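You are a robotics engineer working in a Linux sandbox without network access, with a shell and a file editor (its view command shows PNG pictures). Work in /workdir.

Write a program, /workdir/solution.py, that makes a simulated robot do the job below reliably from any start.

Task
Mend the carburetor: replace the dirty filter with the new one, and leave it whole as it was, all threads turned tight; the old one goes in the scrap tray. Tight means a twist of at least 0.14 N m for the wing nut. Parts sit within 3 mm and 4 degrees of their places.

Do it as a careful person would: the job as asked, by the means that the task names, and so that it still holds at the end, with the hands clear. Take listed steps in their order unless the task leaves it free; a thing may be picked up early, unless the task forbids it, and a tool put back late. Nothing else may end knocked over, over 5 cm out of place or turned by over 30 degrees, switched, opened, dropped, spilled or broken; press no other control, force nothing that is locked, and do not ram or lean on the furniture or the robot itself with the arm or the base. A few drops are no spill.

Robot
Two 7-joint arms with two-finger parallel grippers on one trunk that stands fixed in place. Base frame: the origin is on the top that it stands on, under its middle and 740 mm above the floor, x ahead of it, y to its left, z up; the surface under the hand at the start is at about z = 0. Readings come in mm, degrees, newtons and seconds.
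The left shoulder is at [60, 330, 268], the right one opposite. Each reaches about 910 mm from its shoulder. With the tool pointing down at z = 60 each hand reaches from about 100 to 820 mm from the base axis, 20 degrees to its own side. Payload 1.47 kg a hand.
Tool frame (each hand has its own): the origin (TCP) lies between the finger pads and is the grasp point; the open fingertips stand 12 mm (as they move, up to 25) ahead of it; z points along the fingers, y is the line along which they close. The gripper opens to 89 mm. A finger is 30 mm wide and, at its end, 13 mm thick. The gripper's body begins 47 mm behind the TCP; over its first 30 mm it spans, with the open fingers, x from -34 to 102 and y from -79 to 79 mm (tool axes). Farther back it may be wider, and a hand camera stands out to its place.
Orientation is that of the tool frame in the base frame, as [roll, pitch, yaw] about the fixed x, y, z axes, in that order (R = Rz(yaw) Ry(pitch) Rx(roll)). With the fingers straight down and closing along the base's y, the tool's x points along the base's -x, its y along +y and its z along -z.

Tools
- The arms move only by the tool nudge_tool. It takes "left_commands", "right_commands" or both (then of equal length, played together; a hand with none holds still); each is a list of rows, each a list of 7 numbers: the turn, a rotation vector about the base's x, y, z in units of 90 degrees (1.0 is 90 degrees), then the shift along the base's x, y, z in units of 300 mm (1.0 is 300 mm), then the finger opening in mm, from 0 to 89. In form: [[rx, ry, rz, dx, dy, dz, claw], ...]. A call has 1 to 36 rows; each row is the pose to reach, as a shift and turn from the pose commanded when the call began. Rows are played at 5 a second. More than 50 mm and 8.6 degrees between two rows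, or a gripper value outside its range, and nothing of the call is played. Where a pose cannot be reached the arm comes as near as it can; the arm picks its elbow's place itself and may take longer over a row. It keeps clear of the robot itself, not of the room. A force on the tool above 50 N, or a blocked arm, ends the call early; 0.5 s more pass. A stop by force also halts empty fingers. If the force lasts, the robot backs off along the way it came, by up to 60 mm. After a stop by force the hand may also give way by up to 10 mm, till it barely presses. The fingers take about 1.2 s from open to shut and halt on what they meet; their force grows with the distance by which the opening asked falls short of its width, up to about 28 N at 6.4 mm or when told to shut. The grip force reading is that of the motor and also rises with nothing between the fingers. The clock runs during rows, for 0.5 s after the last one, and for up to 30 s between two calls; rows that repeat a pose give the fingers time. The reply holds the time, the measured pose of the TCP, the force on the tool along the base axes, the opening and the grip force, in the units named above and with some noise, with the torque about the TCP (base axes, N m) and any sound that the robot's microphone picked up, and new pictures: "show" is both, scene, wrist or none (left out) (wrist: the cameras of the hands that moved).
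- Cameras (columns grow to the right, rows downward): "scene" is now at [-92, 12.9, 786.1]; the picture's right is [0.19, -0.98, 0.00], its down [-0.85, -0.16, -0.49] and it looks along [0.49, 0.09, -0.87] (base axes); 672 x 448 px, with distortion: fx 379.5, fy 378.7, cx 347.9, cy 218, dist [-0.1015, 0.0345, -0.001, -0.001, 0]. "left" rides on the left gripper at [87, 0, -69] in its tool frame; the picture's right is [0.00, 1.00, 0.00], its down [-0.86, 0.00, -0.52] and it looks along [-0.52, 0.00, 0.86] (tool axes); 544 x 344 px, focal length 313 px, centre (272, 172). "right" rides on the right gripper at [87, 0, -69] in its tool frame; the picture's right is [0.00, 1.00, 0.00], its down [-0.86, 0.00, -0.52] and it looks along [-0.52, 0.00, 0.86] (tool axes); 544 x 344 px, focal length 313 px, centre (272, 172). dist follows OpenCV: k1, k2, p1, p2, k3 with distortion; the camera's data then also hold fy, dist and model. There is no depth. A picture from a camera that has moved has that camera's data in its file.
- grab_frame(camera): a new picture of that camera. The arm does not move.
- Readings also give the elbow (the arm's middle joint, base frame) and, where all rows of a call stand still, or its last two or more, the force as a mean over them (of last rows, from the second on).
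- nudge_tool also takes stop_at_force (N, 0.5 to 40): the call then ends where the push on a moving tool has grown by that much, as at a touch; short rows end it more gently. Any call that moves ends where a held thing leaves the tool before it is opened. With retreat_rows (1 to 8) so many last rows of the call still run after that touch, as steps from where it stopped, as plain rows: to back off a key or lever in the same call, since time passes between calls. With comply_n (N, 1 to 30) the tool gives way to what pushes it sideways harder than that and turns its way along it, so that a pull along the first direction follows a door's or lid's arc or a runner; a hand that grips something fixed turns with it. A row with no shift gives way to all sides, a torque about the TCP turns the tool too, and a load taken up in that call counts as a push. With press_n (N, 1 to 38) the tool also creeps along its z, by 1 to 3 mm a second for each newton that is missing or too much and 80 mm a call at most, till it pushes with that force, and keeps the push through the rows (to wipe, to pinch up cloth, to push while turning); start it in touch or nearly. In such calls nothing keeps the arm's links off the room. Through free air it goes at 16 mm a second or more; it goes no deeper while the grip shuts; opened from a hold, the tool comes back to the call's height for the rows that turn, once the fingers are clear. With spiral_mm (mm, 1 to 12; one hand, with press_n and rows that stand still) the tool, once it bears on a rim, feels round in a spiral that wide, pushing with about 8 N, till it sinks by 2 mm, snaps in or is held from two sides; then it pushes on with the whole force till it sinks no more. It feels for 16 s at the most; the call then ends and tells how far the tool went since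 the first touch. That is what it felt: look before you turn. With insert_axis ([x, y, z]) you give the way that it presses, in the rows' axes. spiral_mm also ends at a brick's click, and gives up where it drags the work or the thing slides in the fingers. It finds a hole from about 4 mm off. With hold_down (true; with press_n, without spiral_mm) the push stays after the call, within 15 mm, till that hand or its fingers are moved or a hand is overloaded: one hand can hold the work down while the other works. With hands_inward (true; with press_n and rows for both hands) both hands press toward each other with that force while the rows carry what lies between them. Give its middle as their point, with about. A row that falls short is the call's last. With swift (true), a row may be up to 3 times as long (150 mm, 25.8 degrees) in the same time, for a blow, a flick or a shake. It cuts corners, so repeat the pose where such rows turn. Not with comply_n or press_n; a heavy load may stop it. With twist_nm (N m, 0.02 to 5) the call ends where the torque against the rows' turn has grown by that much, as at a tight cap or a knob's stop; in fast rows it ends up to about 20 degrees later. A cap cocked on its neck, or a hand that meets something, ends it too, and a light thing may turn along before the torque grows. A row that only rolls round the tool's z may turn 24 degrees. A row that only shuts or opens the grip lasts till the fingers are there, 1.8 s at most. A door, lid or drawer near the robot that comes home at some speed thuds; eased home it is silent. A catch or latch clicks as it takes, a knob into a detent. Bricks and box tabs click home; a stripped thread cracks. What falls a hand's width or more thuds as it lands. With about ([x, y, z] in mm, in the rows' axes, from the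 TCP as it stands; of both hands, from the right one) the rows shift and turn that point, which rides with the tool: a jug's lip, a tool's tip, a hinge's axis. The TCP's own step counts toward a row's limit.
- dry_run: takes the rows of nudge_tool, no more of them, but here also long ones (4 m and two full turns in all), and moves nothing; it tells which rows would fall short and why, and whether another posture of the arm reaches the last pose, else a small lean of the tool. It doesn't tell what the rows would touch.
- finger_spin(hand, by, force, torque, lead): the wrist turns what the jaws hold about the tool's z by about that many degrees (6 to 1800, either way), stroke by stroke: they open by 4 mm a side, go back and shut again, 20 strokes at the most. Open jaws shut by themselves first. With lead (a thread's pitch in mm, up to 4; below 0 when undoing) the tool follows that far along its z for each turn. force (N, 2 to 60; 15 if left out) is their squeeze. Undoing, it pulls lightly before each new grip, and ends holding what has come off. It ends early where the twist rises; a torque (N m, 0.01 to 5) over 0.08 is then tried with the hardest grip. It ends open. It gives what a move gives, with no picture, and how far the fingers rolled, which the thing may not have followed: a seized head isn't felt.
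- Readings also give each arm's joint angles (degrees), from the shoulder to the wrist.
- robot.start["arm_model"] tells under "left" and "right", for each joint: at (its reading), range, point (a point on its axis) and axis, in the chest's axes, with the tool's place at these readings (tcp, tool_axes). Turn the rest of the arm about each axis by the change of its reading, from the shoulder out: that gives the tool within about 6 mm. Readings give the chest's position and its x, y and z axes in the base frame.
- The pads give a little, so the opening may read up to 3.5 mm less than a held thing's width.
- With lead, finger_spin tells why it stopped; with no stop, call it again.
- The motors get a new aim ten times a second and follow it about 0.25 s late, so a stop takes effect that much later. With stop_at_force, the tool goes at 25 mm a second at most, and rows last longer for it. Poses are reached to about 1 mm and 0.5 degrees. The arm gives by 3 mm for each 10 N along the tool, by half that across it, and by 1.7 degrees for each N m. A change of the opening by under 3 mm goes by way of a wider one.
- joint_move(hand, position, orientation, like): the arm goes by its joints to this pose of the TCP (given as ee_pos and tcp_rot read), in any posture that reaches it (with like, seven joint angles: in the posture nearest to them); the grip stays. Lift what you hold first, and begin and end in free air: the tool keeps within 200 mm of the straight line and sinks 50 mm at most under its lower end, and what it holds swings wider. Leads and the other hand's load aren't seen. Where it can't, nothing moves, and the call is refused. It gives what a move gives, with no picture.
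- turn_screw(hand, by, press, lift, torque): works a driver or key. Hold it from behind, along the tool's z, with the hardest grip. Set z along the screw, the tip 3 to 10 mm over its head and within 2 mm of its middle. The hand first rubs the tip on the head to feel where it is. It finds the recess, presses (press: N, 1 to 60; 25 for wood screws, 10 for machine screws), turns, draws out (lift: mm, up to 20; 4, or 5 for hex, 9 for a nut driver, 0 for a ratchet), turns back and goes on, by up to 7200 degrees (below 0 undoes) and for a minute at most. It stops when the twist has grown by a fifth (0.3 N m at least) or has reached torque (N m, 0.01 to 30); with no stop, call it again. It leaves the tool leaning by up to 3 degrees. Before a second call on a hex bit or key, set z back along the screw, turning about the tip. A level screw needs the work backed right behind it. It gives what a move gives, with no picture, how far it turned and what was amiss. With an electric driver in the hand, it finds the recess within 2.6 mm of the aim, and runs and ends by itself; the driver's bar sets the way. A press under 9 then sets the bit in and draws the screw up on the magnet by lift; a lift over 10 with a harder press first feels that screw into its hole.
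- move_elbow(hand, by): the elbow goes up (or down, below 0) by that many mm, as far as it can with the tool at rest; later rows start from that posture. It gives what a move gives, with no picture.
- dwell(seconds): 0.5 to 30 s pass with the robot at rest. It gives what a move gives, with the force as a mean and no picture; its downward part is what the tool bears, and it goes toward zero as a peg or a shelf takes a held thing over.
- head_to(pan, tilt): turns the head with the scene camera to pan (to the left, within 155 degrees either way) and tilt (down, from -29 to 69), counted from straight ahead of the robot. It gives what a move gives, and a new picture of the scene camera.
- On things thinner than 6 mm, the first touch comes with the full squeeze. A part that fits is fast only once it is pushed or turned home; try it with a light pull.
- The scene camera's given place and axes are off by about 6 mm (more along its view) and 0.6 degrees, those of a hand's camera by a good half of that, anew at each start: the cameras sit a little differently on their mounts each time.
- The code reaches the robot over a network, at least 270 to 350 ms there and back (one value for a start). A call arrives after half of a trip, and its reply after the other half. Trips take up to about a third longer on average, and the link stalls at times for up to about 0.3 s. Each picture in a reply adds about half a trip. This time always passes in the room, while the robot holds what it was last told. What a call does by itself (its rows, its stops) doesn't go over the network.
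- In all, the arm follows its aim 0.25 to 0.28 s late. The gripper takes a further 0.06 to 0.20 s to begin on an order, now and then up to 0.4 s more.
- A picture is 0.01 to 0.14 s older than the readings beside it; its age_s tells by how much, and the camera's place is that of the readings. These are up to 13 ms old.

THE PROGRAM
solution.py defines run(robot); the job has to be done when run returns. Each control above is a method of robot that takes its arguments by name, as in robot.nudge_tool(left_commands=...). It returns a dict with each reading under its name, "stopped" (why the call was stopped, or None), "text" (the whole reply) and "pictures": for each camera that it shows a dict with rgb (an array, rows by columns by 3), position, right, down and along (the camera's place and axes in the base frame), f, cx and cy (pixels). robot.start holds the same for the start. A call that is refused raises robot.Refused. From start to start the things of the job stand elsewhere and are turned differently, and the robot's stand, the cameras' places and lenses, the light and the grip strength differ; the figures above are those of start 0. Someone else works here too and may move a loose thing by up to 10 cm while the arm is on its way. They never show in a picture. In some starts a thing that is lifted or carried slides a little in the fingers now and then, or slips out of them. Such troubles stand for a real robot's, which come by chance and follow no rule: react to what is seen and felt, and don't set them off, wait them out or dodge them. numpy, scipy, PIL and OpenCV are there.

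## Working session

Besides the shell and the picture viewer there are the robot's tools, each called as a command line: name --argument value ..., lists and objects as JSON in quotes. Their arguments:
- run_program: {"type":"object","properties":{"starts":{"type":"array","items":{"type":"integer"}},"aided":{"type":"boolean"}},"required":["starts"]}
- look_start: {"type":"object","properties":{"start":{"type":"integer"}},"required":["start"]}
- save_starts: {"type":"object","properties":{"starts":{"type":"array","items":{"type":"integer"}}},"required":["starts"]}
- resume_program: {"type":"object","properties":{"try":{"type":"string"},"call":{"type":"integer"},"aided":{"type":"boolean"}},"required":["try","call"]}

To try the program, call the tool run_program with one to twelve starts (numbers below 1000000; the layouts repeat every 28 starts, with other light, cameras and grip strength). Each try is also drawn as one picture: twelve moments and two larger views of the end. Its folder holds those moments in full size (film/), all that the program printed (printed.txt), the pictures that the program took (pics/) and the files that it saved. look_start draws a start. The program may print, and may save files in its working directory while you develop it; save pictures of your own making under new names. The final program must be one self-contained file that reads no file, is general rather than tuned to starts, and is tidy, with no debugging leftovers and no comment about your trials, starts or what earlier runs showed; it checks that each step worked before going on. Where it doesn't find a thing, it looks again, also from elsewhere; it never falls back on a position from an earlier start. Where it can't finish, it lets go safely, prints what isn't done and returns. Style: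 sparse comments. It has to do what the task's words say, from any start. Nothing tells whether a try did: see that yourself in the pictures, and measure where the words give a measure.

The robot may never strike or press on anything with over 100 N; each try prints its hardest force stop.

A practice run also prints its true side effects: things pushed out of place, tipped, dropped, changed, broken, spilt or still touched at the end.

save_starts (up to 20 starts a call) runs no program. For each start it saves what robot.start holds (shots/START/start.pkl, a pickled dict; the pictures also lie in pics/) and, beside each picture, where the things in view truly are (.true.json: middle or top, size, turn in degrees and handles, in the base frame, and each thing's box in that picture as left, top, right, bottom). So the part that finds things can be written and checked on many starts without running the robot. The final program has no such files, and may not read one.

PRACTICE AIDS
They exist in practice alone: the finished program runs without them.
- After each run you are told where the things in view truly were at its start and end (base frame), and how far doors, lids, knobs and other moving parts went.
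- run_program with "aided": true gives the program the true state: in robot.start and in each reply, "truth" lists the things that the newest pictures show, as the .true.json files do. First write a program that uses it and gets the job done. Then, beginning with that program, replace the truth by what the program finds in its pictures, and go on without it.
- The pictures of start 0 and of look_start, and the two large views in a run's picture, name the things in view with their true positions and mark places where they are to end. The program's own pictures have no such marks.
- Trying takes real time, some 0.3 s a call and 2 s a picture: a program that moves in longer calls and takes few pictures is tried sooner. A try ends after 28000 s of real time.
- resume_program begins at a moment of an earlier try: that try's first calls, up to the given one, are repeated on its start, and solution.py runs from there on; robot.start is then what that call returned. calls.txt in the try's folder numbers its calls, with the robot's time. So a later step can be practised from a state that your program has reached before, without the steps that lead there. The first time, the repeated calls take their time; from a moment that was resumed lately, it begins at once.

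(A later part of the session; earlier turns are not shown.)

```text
  . r nudge 10  [300.6, 28.7, 200.0] a-94 l0 w 48.2 F [ 0.8 -0.1 -0.9] Mz 0.0 j3 24 j7 -32 el 62 t 557.1
  . r nudge 2  [300.1, 28.7, 199.5] a-94 l0 w 14.4 F [-1.4  0.   0.3] Mz 0.02 j3 24 j7 -32 el 62 t 559.2
  . r nudge 31 {'twist_nm': 0.15} [300.2, 30.5, 199.4] a-274 l0 w 14.4 F [2.2 7.4 0. ] Mz 0.04 j3 34 j7 146 el 60 t 566.5
  . r nudge 2  [300.2, 30.6, 199.3] a-274 l0 w 47.9 F [-0.1  0.1 -0.2] Mz 0.04 j3 34 j7 146 el 60 t 568.8
  . r nudge 10  [299.5, 28.3, 197.9] a-93 l0 w 47.9 F [0.3 0.3 0.3] Mz -0.01 j3 24 j7 -33 el 62 t 571.7
  . r nudge 2  [299.9, 28.8, 199.4] a-94 l0 w 14.5 F [-1.3 -0.2  2.3] Mz 0.02 j3 24 j7 -32 el 62 t 573.8
  . r nudge 31 {'twist_nm': 0.15} [299.6, 28.5, 199.4] a-106 l0 w 14.5 F [-1.4  0.8  0. ] Mz -0.03 j3 25 j7 -20 el 63 t 575.5
     >> stopped in row 3 (right hand): the torque grew by the amount asked; the commanded pose is now the measured one
  . r nudge 35 {'twist_nm': 0.3} [299.7, 29.6, 199.1] a-140 l0 w 15.7 F [0.1 0.3 0.8] Mz -0.04 j3 27 j7 14 el 62 t 585.0
     >> stopped in row 24 (right hand): the torque grew by the amount asked; the commanded pose is now the measured one
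tighten True 
  . r nudge 2  [299.7, 29.6, 199.0] a-140 l0 w 70.0 F [ 0.  -0.2  0.1] Mz 0.0 j3 27 j7 14 el 62 t 587.1
  . r nudge 2  [300.3, 28.6, 223.7] a-140 l0 w 70.0 F [0.  0.3 0.6] Mz -0.02 j3 27 j7 13 el 53 t 588.4
  pic 39 right
nut_on_stud True wing nut [300.7  29.3 173.4] yaw 61 tilt 0.0 e0.72 c1.00 s1.00 TRUE [300.0, 30.0, 183.0] yaw -119.0 tilt 0 err [ 0.7 -0.7 -0.1]
  . r nudge 4  [299.8, 29.7, 321.3] a-140 l0 w 70.0 F [-0.6  0.2 -0.6] Mz 0.01 j3 26 j7 12 el 43 t 590.8
  . r joint 0  [395.8, -565.6, 380.3] a-105 l0 w 70.0 F [ 0.2 -0.7  0. ] Mz -0.03 j3 -47 j7 -97 el 16 t 594.1

start 5: the program ran to its end; ended at 625 s after 294 calls; force stops 0; side effects: none; picture: runs/020_start5/film.png
truly, at the start (base frame, mm): new filter middle [282.0, -168.0, 25.0], turned 86.0 degrees; air cleaner top middle [300.0, 30.0, 159.0], turned 90.0 degrees; wing nut middle [300.0, 30.0, 184.0], turned 90.0 degrees; dirty filter middle [300.0, 30.0, 123.0], turned 90.0 degrees; air scrap top [280.0, 310.0, 4.0], turned 90.0 degrees; scrap tray middle [280.0, 310.0, 18.0], turned 90.0 degrees
truly, at the end (base frame, mm): new filter middle [300.0, 31.0, 123.0], turned 86.0 degrees; air cleaner top middle [301.0, 30.0, 158.0], turned 86.0 degrees; wing nut middle [300.0, 30.0, 183.0], turned -138.0 degrees; dirty filter middle [277.0, 308.0, 29.0], turned 60.0 degrees; air scrap top [280.0, 310.0, 4.0], turned 90.0 degrees
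dge 2  [299.9, 31.0, 201.9] a-92 l0 w 14.4 F [ 2.3 -0.2 -0. ] Mz 0.03 j3 25 j7 -34 el 63 t 562.5
  . r nudge 31 {'twist_nm': 0.15} [300.0, 29.1, 201.1] a-272 l0 w 14.4 F [-0.5 -5.5  3.3] Mz 0.02 j3 35 j7 145 el 60 t 569.5
  . r nudge 2  [300.0, 29.1, 201.1] a-272 l0 w 48.1 F [-0.  -0.2 -0.1] Mz 0.02 j3 35 j7 145 el 60 t 571.8
  . r nudge 10  [299.4, 31.6, 201.0] a-92 l0 w 48.1 F [0.2 0.  0.3] Mz -0.01 j3 26 j7 -33 el 63 t 574.6
  . r nudge 2  [299.9, 31.4, 200.7] a-92 l0 w 14.3 F [ 1.  -0.1 -0.1] Mz 0.05 j3 26 j7 -33 el 63 t 576.8
  . r nudge 31 {'twist_nm': 0.15} [299.9, 29.0, 200.3] a-272 l0 w 14.3 F [ 1.5 -4.5 -0.7] Mz 0.01 j3 35 j7 145 el 61 t 584.0
  . r nudge 2  [299.9, 28.9, 200.2] a-272 l0 w 48.0 F [ 0.3 -0.1 -0. ] Mz 0.02 j3 35 j7 145 el 61 t 586.2
  . r nudge 10  [298.9, 31.2, 200.4] a-92 l0 w 48.0 F [-0.5  0.3  0.2] Mz 0.04 j3 26 j7 -34 el 62 t 589.0
  . r nudge 2  [300.0, 31.3, 200.6] a-92 l0 w 14.5 F [ 1.4 -0.  -0.3] Mz 0.05 j3 26 j7 -34 el 62 t 591.0
  . r nudge 31 {'twist_nm': 0.15} [299.8, 29.0, 199.8] a-272 l0 w 14.5 F [ 2.2 -3.6 -0.5] Mz 0.01 j3 35 j7 145 el 58 t 598.1
  . r nudge 2  [299.8, 29.0, 199.8] a-272 l0 w 47.7 F [ 0.1 -0.1  0.2] Mz -0.01 j3 35 j7 145 el 58 t 600.5
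  . r nudge 10  [298.2, 31.3, 199.7] a-92 l0 w 47.7 F [-0.1 -0.6 -0.8] Mz 0.02 j3 26 j7 -34 el 63 t 603.3
  . r nudge 2  [299.9, 31.2, 200.1] a-92 l0 w 14.5 F [1.8 0.4 0. ] Mz -0.03 j3 26 j7 -34 el 63 t 605.3
  . r nudge 31 {'twist_nm': 0.15} [300.5, 31.0, 199.7] a-124 l0 w 14.5 F [0.5 0.1 0.3] Mz -0.04 j3 27 j7 -2 el 67 t 607.6
     >> stopped in row 6 (right hand): the torque grew by the amount asked; the commanded pose is now the measured one
  . r nudge 35 {'twist_nm': 0.3} [300.2, 30.2, 199.9] a-159 l1 w 15.7 F [-0.2  0.2 -0.2] Mz -0.07 j3 29 j7 33 el 63 t 615.5
     >> stopped in row 26 (right hand): the torque grew by the amount asked; the commanded pose is now the measured one
tighten True 
  . r nudge 2  [300.1, 30.2, 199.8] a-159 l1 w 70.3 F [ 0.1 -0.1 -0. ] Mz 0.0 j3 29 j7 33 el 63 t 617.8
  . r nudge 2  [300.9, 29.9, 224.0] a-159 l0 w 70.3 F [-1.  -0.5  0.4] Mz 0.07 j3 28 j7 32 el 59 t 619.0
  pic 46 right
nut_on_stud True wing nut [299.8  30.  173.4] yaw 42 tilt 0.0 e0.77 c1.00 s1.00 TRUE [300.0, 30.0, 183.0] yaw -138.0 tilt 0 err [-0.2 -0.  -0.1]
  . r nudge 4  [299.4, 29.7, 319.3] a-159 l0 w 70.3 F [-0.7  0.3 -0.3] Mz 0.0 j3 27 j7 31 el 44 t 621.2
  . r joint 0  [396.0, -565.9, 380.4] a-105 l0 w 70.3 F [ 0.2 -0.1 -0.1] Mz 0.0 j3 -47 j7 -97 el 17 t 624.7

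start 6: the program ran to its end; ended at 609 s after 269 calls; force stops 0; side effects: none; picture: runs/020_start6/film.png
truly, at the start (base frame, mm): new filter middle [216.0, -120.0, 25.0], turned 53.0 degrees; air cleaner top middle [300.0, 130.0, 159.0], turned 90.0 degrees; wing nut middle [300.0, 130.0, 184.0], turned 90.0 degrees; dirty filter middle [300.0, 130.0, 123.0], turned 90.0 degrees; air scrap top [280.0, 410.0, 4.0], turned 90.0 degrees; scrap tray middle [280.0, 410.0, 18.0], turned 90.0 degrees
truly, at the end (base frame, mm): new filter middle [300.0, 130.0, 123.0], turned 52.0 degrees; air cleaner top middle [299.0, 130.0, 158.0], turned 84.0 degrees; wing nut middle [300.0, 130.0, 183.0], turned 66.0 degrees; dirty filter middle [280.0, 410.0, 29.0], turned 135.0 degrees; air scrap top [280.0, 410.0, 4.0], turned 90.0 degrees; scrap tray middle [280.0, 410.0, 18.0], turned 90.0 degrees
-87 l0 w 14.5 F [1.2 0.7 0. ] Mz -0.01 j3 25 j7 -26 el 127 t 543.5
  . r nudge 31 {'twist_nm': 0.15} [300.0, 131.5, 199.8] a-267 l0 w 14.5 F [3.7 8.8 0.5] Mz 0.04 j3 11 j7 152 el 116 t 550.5
  . r nudge 2  [300.1, 131.6, 199.8] a-268 l0 w 48.4 F [-0.2  0.2  0. ] Mz -0.01 j3 11 j7 152 el 116 t 552.7
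  . r nudge 10  [299.0, 129.7, 199.7] a-87 l0 w 48.4 F [ 1.4 -0.1 -0.3] Mz 0.02 j3 27 j7 -26 el 129 t 555.5
  . r nudge 2  [300.0, 129.8, 199.7] a-87 l0 w 14.7 F [1.1 0.6 0. ] Mz -0.02 j3 27 j7 -26 el 129 t 557.6
  . r nudge 31 {'twist_nm': 0.15} [300.0, 130.3, 199.5] a-267 l0 w 14.7 F [4.  7.  1.4] Mz 0.02 j3 13 j7 152 el 118 t 565.0
  . r nudge 2  [300.0, 130.3, 199.4] a-267 l0 w 48.1 F [ 0.4 -0.   0.2] Mz 0.0 j3 13 j7 152 el 118 t 567.2
  . r nudge 10  [299.5, 127.7, 199.2] a-87 l0 w 48.1 F [ 0.2 -0.2 -0.5] Mz -0.02 j3 29 j7 -26 el 127 t 570.1
  . r nudge 2  [299.9, 127.8, 199.4] a-87 l0 w 14.5 F [1.1 0.3 0. ] Mz 0.05 j3 29 j7 -26 el 127 t 572.1
  . r nudge 31 {'twist_nm': 0.15} [300.1, 131.2, 199.4] a-267 l1 w 14.5 F [ 2.5  9.5 -0.4] Mz 0.05 j3 14 j7 152 el 119 t 580.8
  . r nudge 2  [300.1, 131.2, 199.4] a-267 l1 w 48.0 F [-0.2  0.1 -0.2] Mz 0.03 j3 14 j7 152 el 119 t 583.0
  . r nudge 10  [298.9, 128.6, 198.6] a-87 l0 w 48.0 F [ 0.6 -0.1 -0.8] Mz -0.03 j3 30 j7 -25 el 131 t 585.9
  . r nudge 2  [299.9, 128.6, 199.3] a-87 l0 w 14.4 F [1.3 0.2 0.9] Mz 0.02 j3 30 j7 -26 el 133 t 587.9
  . r nudge 31 {'twist_nm': 0.15} [299.6, 128.3, 199.3] a-99 l0 w 14.4 F [ 1.1 -0.2  0.7] Mz -0.06 j3 29 j7 -14 el 130 t 589.4
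     >> stopped in row 3 (right hand): the torque grew by the amount asked; the commanded pose is now the measured one
  . r nudge 35 {'twist_nm': 0.3} [299.2, 129.1, 199.4] a-135 l0 w 15.9 F [-0.5 -0.7  0.8] Mz 0.07 j3 26 j7 22 el 127 t 599.3
     >> stopped in row 26 (right hand): the torque grew by the amount asked; the commanded pose is now the measured one
tighten True 
  . r nudge 2  [299.4, 129.1, 199.4] a-135 l0 w 70.1 F [-0.1 -0.   0.1] Mz -0.01 j3 26 j7 22 el 127 t 601.5
  . r nudge 2  [300.3, 129.1, 224.1] a-135 l0 w 70.1 F [-0.3 -0.3  0.6] Mz -0.02 j3 26 j7 21 el 122 t 602.8
  pic 39 right
nut_on_stud True wing nut [299.9 130.7 174. ] yaw 65 tilt 0.0 e0.76 c1.00 s1.00 TRUE [300.0, 130.0, 183.0] yaw 66.0 tilt 0 err [-0.1  0.7  0.5]
  . r nudge 4  [297.5, 127.3, 319.8] a-135 l0 w 70.1 F [ 0.  -0.5 -0.5] Mz 0.0 j3 26 j7 20 el 106 t 605.0
  . r joint 0  [395.5, -565.4, 379.4] a-105 l0 w 70.1 F [ 0.5 -1.1  0. ] Mz 0.02 j3 -46 j7 -97 el 13 t 608.4

start 7: the program ran to its end; ended at 577 s after 259 calls; force stops 0; side effects: none; picture: runs/020_start7/film.png
truly, at the start (base frame, mm): new filter middle [208.0, -161.0, 25.0], turned 51.0 degrees; air cleaner top middle [300.0, 130.0, 159.0], turned 90.0 degrees; wing nut middle [300.0, 130.0, 184.0], turned 90.0 degrees; dirty filter middle [300.0, 130.0, 123.0], turned 90.0 degrees; air scrap top [280.0, 410.0, 4.0], turned 90.0 degrees
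truly, at the end (base frame, mm): new filter middle [300.0, 130.0, 123.0], turned 52.0 degrees; air cleaner top middle [299.0, 129.0, 158.0], turned 89.0 degrees; wing nut middle [300.0, 130.0, 183.0], turned -115.0 degrees; dirty filter middle [278.0, 409.0, 29.0], turned 121.0 degrees; air scrap top [280.0, 410.0, 4.0], turned 90.0 degrees; scrap tray middle [280.0, 410.0, 18.0], turned 90.0 degrees
 w 14.5 F [-1.4 -0.5  0.4] Mz 0.01 j3 5 j7 -30 el 117 t 516.5
  . r nudge 32 {'twist_nm': 0.15} [299.9, 130.6, 200.4] a-267 l0 w 14.5 F [-2.8  2.  -1. ] Mz -0.01 j3 -10 j7 148 el 100 t 523.7
  . r nudge 2  [301.2, 129.9, 200.4] a-267 l0 w 48.0 F [-0.5  0.2  0.1] Mz -0.02 j3 -10 j7 148 el 104 t 525.6
  . r nudge 10  [301.0, 129.6, 200.4] a-87 l0 w 48.0 F [-0.1  0.2  0.8] Mz 0.0 j3 3 j7 -30 el 111 t 528.5
  . r nudge 2  [299.9, 129.4, 200.3] a-87 l0 w 14.7 F [-1.4 -0.4  0.2] Mz -0.02 j3 3 j7 -30 el 113 t 530.5
  . r nudge 32 {'twist_nm': 0.15} [300.3, 130.2, 199.6] a-268 l0 w 14.7 F [-2.4  3.3  0.3] Mz 0.04 j3 -12 j7 148 el 99 t 537.8
  . r nudge 2  [300.9, 129.9, 199.6] a-268 l0 w 48.1 F [-0.6  0.  -0.1] Mz 0.01 j3 -12 j7 148 el 101 t 539.6
  . r nudge 10  [301.4, 129.4, 199.7] a-87 l0 w 48.1 F [-0.1  0.1  0. ] Mz 0.0 j3 2 j7 -30 el 114 t 542.5
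  . r nudge 2  [300.1, 129.6, 199.6] a-87 l0 w 14.4 F [-1.6 -0.6  0.4] Mz 0.0 j3 2 j7 -30 el 114 t 544.5
  . r nudge 32 {'twist_nm': 0.15} [299.9, 130.0, 199.5] a-267 l0 w 14.4 F [-1.6  1.8  0.1] Mz 0.03 j3 -9 j7 148 el 105 t 552.6
  . r nudge 2  [301.3, 129.2, 199.3] a-267 l0 w 48.1 F [-0.6  0.5 -0. ] Mz -0.05 j3 -9 j7 148 el 101 t 554.4
  . r nudge 10  [302.2, 129.8, 199.4] a-88 l0 w 48.1 F [-0.2 -0.4  0.4] Mz 0.01 j3 5 j7 -30 el 114 t 557.3
  . r nudge 2  [300.1, 130.0, 199.4] a-87 l0 w 14.6 F [-1.8 -0.6  0.7] Mz 0.05 j3 5 j7 -30 el 115 t 559.3
  . r nudge 32 {'twist_nm': 0.15} [300.2, 130.1, 199.4] a-106 l0 w 14.6 F [-0.9 -0.2 -0.5] Mz -0.01 j3 4 j7 -12 el 112 t 561.1
     >> stopped in row 4 (right hand): the torque grew by the amount asked; the commanded pose is now the measured one
  . r nudge 35 {'twist_nm': 0.3} [300.3, 130.0, 199.4] a-135 l0 w 15.6 F [-2.  -0.2  1.8] Mz -0.09 j3 2 j7 18 el 112 t 568.0
     >> stopped in row 23 (right hand): the torque grew by the amount asked; the commanded pose is now the measured one
tighten True 
  . r nudge 2  [300.6, 129.9, 199.3] a-135 l0 w 70.3 F [0.1 0.  0.1] Mz 0.01 j3 2 j7 18 el 111 t 570.0
  . r nudge 2  [300.8, 129.9, 223.9] a-135 l0 w 70.3 F [-0.9 -0.4  0.5] Mz -0.05 j3 2 j7 18 el 111 t 571.3
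  pic 38 right
nut_on_stud True wing nut [300.9 129.9 173.3] yaw 65 tilt 0.0 e0.74 c1.00 s1.00 TRUE [300.0, 130.0, 183.0] yaw -115.0 tilt 0 err [ 0.9 -0.1 -0.2]
  . r nudge 4  [301.6, 129.9, 322.7] a-135 l0 w 70.3 F [ 0.4 -0.3  0.1] Mz 0.0 j3 3 j7 18 el 104 t 573.6
  . r joint 0  [395.8, -565.4, 379.6] a-105 l0 w 70.3 F [-0.6 -0.1 -0.9] Mz 0.01 j3 -48 j7 -97 el 15 t 577.0

start 8: the program ran to its end; ended at 610 s after 270 calls; force stops 0; side effects: none; picture: runs/020_start8/film.png
truly, at the start (base frame, mm): new filter middle [302.0, -143.0, 25.0], turned 64.0 degrees; air cleaner top middle [300.0, 80.0, 159.0], turned 90.0 degrees; wing nut middle [300.0, 80.0, 184.0], turned 90.0 degrees; dirty filter middle [300.0, 80.0, 123.0], turned 90.0 degrees; air scrap top [280.0, 360.0, 4.0], turned 90.0 degrees; scrap tray middle [280.0, 360.0, 18.0], turned 90.0 degrees
truly, at the end (base frame, mm): new filter middle [301.0, 81.0, 123.0], turned 64.0 degrees; air cleaner top middle [301.0, 80.0, 158.0], turned 90.0 degrees; wing nut middle [300.0, 80.0, 183.0], turned -135.0 degrees; dirty filter middle [281.0, 360.0, 29.0], turned 110.0 degrees; air scrap top [280.0, 360.0, 4.0], turned 90.0 degrees; scrap tray middle [280.0, 360.0, 18.0], turned 90.0 degrees
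[300.0, 78.4, 201.8] a-89 l0 w 14.5 F [ 0.5  0.2 -0.1] Mz 0.02 j3 30 j7 -30 el 96 t 544.8
  . r nudge 32 {'twist_nm': 0.15} [300.1, 81.0, 201.5] a-269 l0 w 14.5 F [ 1.3  7.2 -0.7] Mz 0.01 j3 25 j7 149 el 95 t 552.0
  . r nudge 2  [300.1, 81.0, 201.4] a-269 l0 w 48.0 F [ 0.  -0.2  0.1] Mz 0.02 j3 25 j7 150 el 95 t 554.4
  . r nudge 10  [299.8, 79.1, 200.4] a-89 l0 w 48.0 F [-0.2 -1.1 -0.3] Mz -0.02 j3 30 j7 -30 el 97 t 557.2
  . r nudge 2  [300.0, 79.1, 200.4] a-89 l0 w 14.4 F [-0.1  0.2 -0. ] Mz -0.01 j3 30 j7 -30 el 97 t 559.1
  . r nudge 32 {'twist_nm': 0.15} [300.1, 80.8, 200.4] a-269 l0 w 14.4 F [ 1.9  6.1 -0.3] Mz -0.01 j3 26 j7 150 el 99 t 566.4
  . r nudge 2  [300.1, 80.8, 200.3] a-269 l0 w 47.8 F [0.  0.1 0. ] Mz -0.02 j3 26 j7 150 el 99 t 568.6
  . r nudge 10  [299.9, 78.9, 200.3] a-89 l0 w 47.8 F [ 0.1 -0.1  0. ] Mz 0.0 j3 30 j7 -30 el 98 t 571.5
  . r nudge 2  [300.0, 78.9, 200.3] a-89 l0 w 14.6 F [ 0.  -0.2  0.1] Mz -0.01 j3 30 j7 -30 el 98 t 573.6
  . r nudge 32 {'twist_nm': 0.15} [299.9, 80.8, 199.9] a-269 l0 w 14.6 F [1.6 5.3 0.2] Mz 0.02 j3 26 j7 150 el 98 t 580.9
  . r nudge 2  [299.9, 80.8, 199.9] a-269 l0 w 48.0 F [-0.2  0.1  0.2] Mz 0.02 j3 26 j7 150 el 100 t 583.2
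  . r nudge 10  [299.1, 78.2, 199.4] a-89 l0 w 48.0 F [ 0.2 -0.4 -1.2] Mz 0.01 j3 30 j7 -30 el 95 t 586.1
  . r nudge 2  [300.0, 78.1, 199.4] a-89 l0 w 14.3 F [1.3 0.1 0. ] Mz -0.03 j3 30 j7 -30 el 95 t 588.2
  . r nudge 32 {'twist_nm': 0.15} [299.0, 78.5, 199.3] a-122 l0 w 14.3 F [-0.7 -0.2  0.3] Mz -0.06 j3 30 j7 3 el 95 t 590.7
     >> stopped in row 7 (right hand): the torque grew by the amount asked; the commanded pose is now the measured one
  . r nudge 35 {'twist_nm': 0.3} [298.9, 79.4, 199.4] a-156 l0 w 15.8 F [-1.1  1.   0.2] Mz 0.06 j3 29 j7 36 el 99 t 600.0
     >> stopped in row 24 (right hand): the torque grew by the amount asked; the commanded pose is now the measured one
tighten True 
  . r nudge 2  [299.2, 79.2, 199.3] a-155 l0 w 69.4 F [-0.2 -0.1 -0.2] Mz 0.01 j3 29 j7 36 el 99 t 602.1
  . r nudge 2  [299.0, 79.6, 225.2] a-156 l0 w 69.4 F [-0.3 -0.1  0.5] Mz -0.03 j3 29 j7 36 el 88 t 603.4
  pic 39 right
nut_on_stud True wing nut [300.   80.  173.6] yaw 46 tilt 0.0 e0.77 c1.00 s1.00 TRUE [300.0, 80.0, 183.0] yaw -135.0 tilt 0 err [-0.   0.   0.1]
  . r nudge 4  [299.9, 79.6, 320.0] a-156 l0 w 69.4 F [ 0.4 -0.8 -1.1] Mz -0.02 j3 28 j7 35 el 84 t 605.9
  . r joint 0  [396.2, -565.5, 379.8] a-105 l0 w 69.4 F [-0.3 -0.2 -0.2] Mz -0.04 j3 -47 j7 -96 el 16 t 609.5

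start 9: the program ran to its end; ended at 610 s after 272 calls; force stops 0; side effects: none; picture: runs/020_start9/film.png
truly, at the start (base frame, mm): new filter middle [180.0, -174.0, 25.0], turned 90.0 degrees; air cleaner top middle [300.0, 130.0, 159.0], turned 90.0 degrees; wing nut middle [300.0, 130.0, 184.0], turned 90.0 degrees; dirty filter middle [300.0, 130.0, 123.0], turned 90.0 degrees; air scrap top [280.0, 410.0, 4.0], turned 90.0 degrees; scrap tray middle [280.0, 410.0, 18.0], turned 90.0 degrees
truly, at the end (base frame, mm): new filter middle [301.0, 131.0, 123.0], turned 97.0 degrees; air cleaner top middle [300.0, 130.0, 158.0], turned 85.0 degrees; wing nut middle [300.0, 130.0, 183.0], turned -116.0 degrees; dirty filter middle [279.0, 409.0, 29.0], turned -177.0 degrees; air scrap top [280.0, 410.0, 4.0], turned 90.0 degrees; scrap tray middle [280.0, 410.0, 18.0], turned 90.0 degrees
-86 l0 w 14.3 F [1.4 0.1 0. ] Mz 0.0 j3 28 j7 -26 el 130 t 547.6
  . r nudge 32 {'twist_nm': 0.15} [299.9, 131.6, 200.6] a-266 l1 w 14.3 F [2.  8.3 0.1] Mz 0.02 j3 13 j7 150 el 117 t 554.8
  . r nudge 2  [299.9, 131.6, 200.6] a-267 l1 w 47.9 F [-0.1 -0.1 -0.1] Mz 0.01 j3 13 j7 151 el 117 t 557.1
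  . r nudge 10  [299.5, 127.9, 200.1] a-87 l0 w 47.9 F [ 0.3 -0.4 -0.4] Mz -0.01 j3 29 j7 -26 el 130 t 559.9
  . r nudge 2  [299.8, 128.0, 200.1] a-87 l0 w 14.3 F [0.5 0.1 0.2] Mz -0.01 j3 29 j7 -26 el 130 t 561.9
  . r nudge 32 {'twist_nm': 0.15} [300.0, 131.9, 199.7] a-266 l0 w 14.3 F [ 0.4  6.2 -0.1] Mz 0.02 j3 14 j7 151 el 120 t 569.1
  . r nudge 2  [300.0, 131.8, 199.6] a-266 l0 w 48.3 F [-0.1  0.1 -0. ] Mz 0.02 j3 14 j7 151 el 120 t 571.3
  . r nudge 10  [299.8, 127.5, 199.7] a-86 l0 w 48.3 F [-0.5 -0.2  1. ] Mz 0.0 j3 30 j7 -26 el 130 t 574.1
  . r nudge 2  [299.9, 127.8, 199.7] a-86 l0 w 14.4 F [0.3 0.1 0.2] Mz -0.01 j3 30 j7 -26 el 130 t 576.2
  . r nudge 32 {'twist_nm': 0.15} [299.8, 131.6, 199.6] a-266 l1 w 14.4 F [0.8 9.7 0.5] Mz 0.03 j3 14 j7 151 el 116 t 583.4
  . r nudge 2  [299.7, 131.6, 199.5] a-266 l1 w 48.3 F [-0.1 -0.1  0. ] Mz 0.02 j3 14 j7 151 el 116 t 585.6
  . r nudge 10  [299.4, 128.4, 199.8] a-86 l0 w 48.3 F [-0.3  0.5 -0.3] Mz -0.02 j3 31 j7 -26 el 133 t 588.5
  . r nudge 2  [299.8, 128.5, 199.9] a-87 l0 w 14.4 F [ 0.4  0.2 -0.1] Mz -0.06 j3 31 j7 -26 el 133 t 590.5
  . r nudge 32 {'twist_nm': 0.15} [299.3, 128.7, 199.8] a-106 l0 w 15.0 F [0.3 0.4 0.4] Mz 0.01 j3 29 j7 -7 el 130 t 592.4
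     >> stopped in row 4 (right hand): the torque grew by the amount asked; the commanded pose is now the measured one
  . r nudge 35 {'twist_nm': 0.3} [299.6, 129.4, 199.4] a-137 l0 w 15.3 F [-0.8  0.3  0.7] Mz 0.0 j3 26 j7 24 el 128 t 601.0
     >> stopped in row 23 (right hand): the torque grew by the amount asked; the commanded pose is now the measured one
tighten True 
  . r nudge 2  [299.8, 129.3, 199.4] a-137 l0 w 70.1 F [-0.1 -0.2 -0.2] Mz -0.01 j3 26 j7 23 el 128 t 603.0
  . r nudge 2  [299.1, 128.8, 223.9] a-137 l0 w 70.1 F [ 0.3 -0.6 -0.2] Mz -0.04 j3 26 j7 23 el 123 t 604.2
  pic 41 right
nut_on_stud True wing nut [299.6 129.8 173.3] yaw 64 tilt 0.0 e0.71 c1.00 s1.00 TRUE [300.0, 130.0, 183.0] yaw -116.0 tilt 0 err [-0.4 -0.2 -0.2]
  . r nudge 4  [298.8, 128.8, 320.4] a-137 l0 w 70.1 F [-0.3  0.  -0.3] Mz 0.03 j3 27 j7 22 el 116 t 606.4
  . r joint 0  [395.8, -565.7, 379.5] a-105 l0 w 70.1 F [-0.1  0.  -0.1] Mz 0.01 j3 -46 j7 -97 el 12 t 609.8

start 14: the program ran to its end; ended at 574 s after 257 calls; force stops 0; side effects: none; picture: runs/020_start14/film.png
truly, at the start (base frame, mm): new filter middle [238.0, -242.0, 25.0], turned 151.0 degrees; air cleaner top middle [300.0, 30.0, 159.0], turned 90.0 degrees; wing nut middle [300.0, 30.0, 184.0], turned 90.0 degrees; dirty filter middle [300.0, 30.0, 123.0], turned 90.0 degrees; air scrap top [280.0, 310.0, 4.0], turned 90.0 degrees
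truly, at the end (base frame, mm): new filter middle [301.0, 30.0, 123.0], turned 151.0 degrees; air cleaner top middle [301.0, 30.0, 158.0], turned 90.0 degrees; wing nut middle [300.0, 30.0, 183.0], turned -124.0 degrees; dirty filter middle [279.0, 309.0, 29.0], turned 0.0 degrees; air scrap top [280.0, 310.0, 4.0], turned 90.0 degrees
t 508.7
  . r nudge 2  [300.3, 32.3, 202.3] a-93 l0 w 14.2 F [-0.8  0.1  0.1] Mz -0.02 j3 24 j7 -32 el 66 t 510.8
  . r nudge 31 {'twist_nm': 0.15} [299.9, 28.7, 201.2] a-273 l0 w 14.2 F [-3.2 -9.3  5.3] Mz 0.02 j3 33 j7 146 el 62 t 517.9
  . r nudge 2  [299.9, 28.7, 201.1] a-273 l0 w 47.9 F [ 0.1 -0.   0.2] Mz -0.03 j3 33 j7 147 el 62 t 520.1
  . r nudge 10  [301.4, 32.1, 200.6] a-93 l0 w 47.9 F [0.5 0.4 0.6] Mz 0.0 j3 24 j7 -33 el 66 t 523.0
  . r nudge 2  [300.2, 32.2, 201.7] a-93 l0 w 14.6 F [-1.7 -0.   0.6] Mz 0.0 j3 24 j7 -33 el 66 t 525.0
  . r nudge 31 {'twist_nm': 0.15} [299.9, 28.3, 200.7] a-273 l0 w 14.6 F [-3.8 -7.9  2.9] Mz 0.0 j3 34 j7 147 el 58 t 532.1
  . r nudge 2  [299.8, 28.3, 200.7] a-273 l0 w 47.9 F [-0.3  0.1  0.2] Mz 0.02 j3 34 j7 147 el 58 t 534.4
  . r nudge 10  [300.0, 33.1, 201.0] a-93 l0 w 47.9 F [0.  0.1 0.2] Mz -0.01 j3 25 j7 -32 el 67 t 537.3
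  . r nudge 2  [300.3, 33.0, 200.9] a-93 l0 w 14.6 F [0.7 0.1 0. ] Mz 0.03 j3 25 j7 -32 el 67 t 539.3
  . r nudge 31 {'twist_nm': 0.15} [299.9, 28.5, 199.4] a-273 l0 w 14.6 F [-1.3 -7.5  0.5] Mz 0.08 j3 34 j7 146 el 58 t 546.4
  . r nudge 2  [299.8, 28.5, 199.4] a-273 l0 w 48.1 F [0.1 0.2 0. ] Mz 0.02 j3 34 j7 146 el 58 t 548.6
  . r nudge 10  [300.4, 32.9, 199.9] a-93 l0 w 48.1 F [0.7 0.9 0.1] Mz 0.0 j3 25 j7 -33 el 68 t 551.5
  . r nudge 2  [300.2, 33.0, 199.9] a-93 l0 w 14.6 F [-0.3 -0.1  0.3] Mz 0.01 j3 25 j7 -32 el 68 t 553.5
  . r nudge 31 {'twist_nm': 0.15} [301.1, 33.0, 199.7] a-111 l0 w 14.6 F [-1.1  0.   1.4] Mz -0.03 j3 26 j7 -15 el 68 t 555.6
     >> stopped in row 4 (right hand): the torque grew by the amount asked; the commanded pose is now the measured one
  . r nudge 35 {'twist_nm': 0.3} [301.6, 31.2, 199.9] a-144 l0 w 15.3 F [0.9 1.  0.5] Mz 0.07 j3 27 j7 18 el 69 t 564.5
     >> stopped in row 25 (right hand): the torque grew by the amount asked; the commanded pose is now the measured one
tighten True 
  . r nudge 2  [301.5, 31.2, 199.7] a-144 l0 w 69.9 F [ 0.  0. -0.] Mz 0.01 j3 27 j7 19 el 65 t 566.9
  . r nudge 2  [300.6, 30.5, 224.5] a-144 l0 w 69.9 F [-0.3 -0.1 -0.6] Mz -0.01 j3 27 j7 18 el 58 t 568.2
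  pic 37 right
nut_on_stud True wing nut [301.1  31.1 173.9] yaw 56 tilt 0.0 e0.74 c1.00 s1.00 TRUE [300.0, 30.0, 183.0] yaw -124.0 tilt 0 err [1.1 1.1 0.4]
  . r nudge 4  [301.2, 30.5, 321.5] a-144 l0 w 69.9 F [ 0.  -0.1  0. ] Mz 0.0 j3 26 j7 17 el 44 t 570.6
  . r joint 0  [395.4, -565.3, 379.8] a-105 l0 w 69.9 F [-0.3 -0.2  0.1] Mz 0.02 j3 -46 j7 -97 el 15 t 573.8

start 21: the program ran to its end; ended at 184 s after 86 calls; force stops 0; side effects: air lid is still touched; picture: runs/020_start21/film.png
truly, at the start (base frame, mm): new filter middle [296.0, -294.0, 25.0], turned -161.0 degrees; air cleaner top middle [300.0, 30.0, 159.0], turned 90.0 degrees; wing nut middle [300.0, 30.0, 184.0], turned 90.0 degrees; dirty filter middle [300.0, 30.0, 123.0], turned 90.0 degrees; air scrap top [280.0, 310.0, 4.0], turned 90.0 degrees; scrap tray middle [280.0, 310.0, 18.0], turned 90.0 degrees
truly, at the end (base frame, mm): new filter middle [296.0, -294.0, 25.0], turned -161.0 degrees; air cleaner top middle [302.0, 29.0, 237.0], turned 90.0 degrees; wing nut middle [425.0, -143.0, 10.0], turned 90.0 degrees; dirty filter middle [300.0, 30.0, 123.0], turned 90.0 degrees; air scrap top [280.0, 310.0, 4.0], turned 90.0 degrees; scrap tray middle [280.0, 310.0, 18.0], turned 90.0 degrees
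0 w 47.9 F [-0.4  0.5  0. ] Mz 0.0 j3 7 j7 -62 el 131 t 164.3
  . r nudge 7  [425.4, -141.3, 259.8] a-90 l0 w 80.0 F [0.2 0.1 1.3] Mz -0.03 j3 7 j7 -64 el 48 t 166.8
  . r nudge 3  [425.7, -85.6, 258.4] a-90 l0 w 80.0 F [ 0.2 -0.6  1. ] Mz 0.01 j3 11 j7 -58 el 69 t 168.2
  pic 7 right
  search wing nut [ 425.2 -142.4    0. ] t0 e0.73 c1.00 s1.00 sc0.16 | [ 425.1 -142.2    0. ] t0 e0.72 c1.00 s1.00 sc0.16 | [360.5 -41.9   7.3] t90 e0.60 c0.94 s1.00 sc0.13 0.9s
settle True wing nut [ 425.2 -142.4    0. ] yaw 91 tilt 0.0 e0.73 c1.00 s1.00 TRUE [425.0, -143.0, 10.0] yaw 90.0 tilt 0 err [ 0.2  0.6 -0.5]
find  wing nut [ 425.2 -142.4    0. ] yaw 91 tilt 0.0 e0.73 c1.00 s1.00 TRUE [425.0, -143.0, 10.0] yaw 90.0 tilt 0 err [ 0.2  0.6 -0.5]
  . r nudge 6  [299.5, 8.9, 259.6] a-90 l0 w 80.0 F [-0.8  0.   0.2] Mz 0.02 j3 22 j7 -40 el 38 t 171.5
  pic 8 right
  search lid [300.6  29.7 143. ] t0 e0.94 c1.00 s0.86 sc0.35 | [270.7 -86.5   0. ] t0 e0.20 c1.00 s1.00 sc0.11 | [316.8  -5.2   0. ] t0 e0.23 c1.00 s1.00 sc0.11 0.2s
settle True lid [300.7  29.7 142.9] yaw -0 tilt 0.1 e0.94 c1.00 s0.86 TRUE [300.0, 30.0, 159.0] yaw 90.0 tilt 0 err [ 0.7 -0.3 -0.6]
find  lid [300.7  29.7 142.9] yaw -0 tilt 0.1 e0.94 c1.00 s0.86 TRUE [300.0, 30.0, 159.0] yaw 90.0 tilt 0 err [ 0.7 -0.3 -0.6]
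  . r nudge 2  [299.6, 30.7, 238.1] a-90 l0 w 74.9 F [-0.1 -1.   0.3] Mz 0.0 j3 24 j7 -37 el 54 t 173.5
  pic 9 right
track 0.2 lid [300.6  29.5 142.9] yaw -0 tilt 0.1 e0.91 c1.00 s1.00 TRUE [300.0, 30.0, 159.0] yaw 90.0 tilt 0 err [ 0.6 -0.5 -0.6]
  . r nudge 2  [299.9, 30.2, 223.3] a-90 l0 w 74.9 F [-1.1  0.  -0.7] Mz 0.0 j3 24 j7 -36 el 61 t 175.3
  . r nudge 10 {'stop_at_force': 6} [301.0, 29.9, 182.5] a-90 l0 w 74.9 F [ 0.5 -0.1  0.2] Mz -0.01 j3 25 j7 -36 el 72 t 178.1
  . r nudge 2  [301.0, 30.0, 182.7] a-90 l0 w 43.6 F [-0.2 -0.1  0.4] Mz 0.04 j3 25 j7 -36 el 72 t 180.2
  . r nudge 4  [301.6, 29.1, 197.1] a-90 l0 w 43.6 F [-0.1  0.2 -2.1] Mz -0.01 j3 24 j7 -36 el 61 t 181.8
  pic 10 scene
free_spot RAISED Stuck('no room on the bench for the lid')
Stopped: no room on the bench for the lid. Not done: take the lid off, scrap the dirty filter, fit the new filter, put the lid on, tighten the wing nut.
  . r nudge 3  [302.0, 29.0, 261.3] a-90 l0 w 43.6 F [-0.1 -0.3 -2.1] Mz -0.01 j3 24 j7 -37 el 52 t 183.8
  pic 11 scene
free_spot RAISED Stuck('no room on the bench for the lid')
recover RAISED Stuck('no room on the bench for the lid')
The hands are not clear: no room on the bench for the lid.

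start 26: the program ran to its end; ended at 559 s after 257 calls; force stops 0; side effects: none; picture: runs/020_start26/film.png
truly, at the start (base frame, mm): new filter middle [133.0, -163.0, 25.0], turned -102.0 degrees; air cleaner top middle [300.0, 30.0, 159.0], turned 90.0 degrees; wing nut middle [300.0, 30.0, 184.0], turned 90.0 degrees; dirty filter middle [300.0, 30.0, 123.0], turned 90.0 degrees; air scrap top [280.0, 310.0, 4.0], turned 90.0 degrees
truly, at the end (base frame, mm): new filter middle [300.0, 31.0, 123.0], turned -103.0 degrees; air cleaner top middle [300.0, 31.0, 158.0], turned 90.0 degrees; wing nut middle [300.0, 30.0, 183.0], turned -122.0 degrees; dirty filter middle [279.0, 309.0, 29.0], turned -14.0 degrees; air scrap top [280.0, 310.0, 4.0], turned 90.0 degrees
9.9, 30.0, 202.9] a-93 l0 w 14.3 F [-1.7  0.1  0.2] Mz 0.01 j3 24 j7 -33 el 63 t 502.6
  . r nudge 14 {'twist_nm': 0.15} [300.3, 29.9, 202.3] a-273 l0 w 14.3 F [-3.3 -0.7  0.6] Mz 0.02 j3 33 j7 146 el 60 t 506.2
  . r nudge 2  [301.2, 30.0, 202.2] a-273 l1 w 47.9 F [-0.5 -0.  -0.2] Mz -0.03 j3 33 j7 146 el 59 t 508.1
  . r nudge 10  [301.1, 30.4, 201.8] a-93 l0 w 47.9 F [ 0.1 -0.7  0.6] Mz -0.03 j3 24 j7 -33 el 63 t 510.9
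  . r nudge 2  [299.9, 30.4, 201.9] a-93 l0 w 14.3 F [-1.4  0.8  0. ] Mz 0.02 j3 24 j7 -33 el 62 t 512.9
  . r nudge 32 {'twist_nm': 0.15} [300.1, 29.6, 201.2] a-273 l1 w 14.3 F [-2.9 -1.5 -0.6] Mz 0.04 j3 34 j7 146 el 62 t 520.2
  . r nudge 2  [300.4, 29.7, 201.3] a-273 l1 w 48.1 F [-0.7 -0.3  0.3] Mz -0.01 j3 34 j7 146 el 62 t 522.0
  . r nudge 10  [301.1, 29.6, 201.6] a-93 l0 w 48.1 F [ 0.9  0.6 -0.6] Mz -0.02 j3 24 j7 -33 el 61 t 524.8
  . r nudge 2  [300.0, 29.8, 201.3] a-93 l0 w 14.5 F [-1.3 -0.1  0.5] Mz 0.0 j3 25 j7 -33 el 61 t 527.1
  . r nudge 32 {'twist_nm': 0.15} [300.4, 30.2, 200.7] a-273 l0 w 14.5 F [-0.6  4.  -0.3] Mz 0.03 j3 34 j7 146 el 64 t 534.3
  . r nudge 2  [300.4, 28.9, 201.9] a-273 l0 w 48.1 F [-0.3  0.5 -0.6] Mz 0.03 j3 34 j7 146 el 58 t 536.1
  . r nudge 10  [300.6, 30.3, 201.5] a-93 l0 w 48.1 F [-0.5 -0.9  0.7] Mz -0.01 j3 25 j7 -33 el 68 t 538.9
  . r nudge 2  [299.9, 30.5, 201.4] a-93 l0 w 14.3 F [-1.4 -0.1  0.3] Mz 0.01 j3 25 j7 -33 el 68 t 541.0
  . r nudge 32 {'twist_nm': 0.15} [300.0, 30.3, 201.4] a-112 l0 w 14.3 F [-0.9  0.4  0.2] Mz -0.03 j3 26 j7 -14 el 64 t 542.9
     >> stopped in row 4 (right hand): the torque grew by the amount asked; the commanded pose is now the measured one
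  . r nudge 35 {'twist_nm': 0.3} [300.0, 30.1, 201.3] a-143 l1 w 15.7 F [-0.1 -0.6  0.4] Mz 0.03 j3 28 j7 17 el 63 t 550.5
     >> stopped in row 23 (right hand): the torque grew by the amount asked; the commanded pose is now the measured one
tighten True 
  . r nudge 2  [300.1, 30.1, 201.2] a-143 l1 w 70.3 F [-0.2 -0.1  0. ] Mz 0.03 j3 28 j7 17 el 63 t 552.5
  . r nudge 2  [300.7, 29.6, 223.7] a-143 l0 w 70.3 F [-0.7 -1.1 -0.7] Mz 0.0 j3 27 j7 16 el 57 t 553.8
  pic 37 right
nut_on_stud True wing nut [300.9  29.9 173.2] yaw 58 tilt 0.0 e0.75 c1.00 s1.00 TRUE [300.0, 30.0, 183.0] yaw -122.0 tilt 0 err [ 0.9 -0.1 -0.3]
  . r nudge 4  [301.7, 28.6, 320.8] a-143 l0 w 70.3 F [-1.3  0.  -0.3] Mz -0.01 j3 26 j7 15 el 44 t 556.1
  . r joint 0  [395.6, -565.6, 380.3] a-105 l0 w 70.3 F [0.6 0.7 1. ] Mz 0.02 j3 -46 j7 -97 el 12 t 559.3
```

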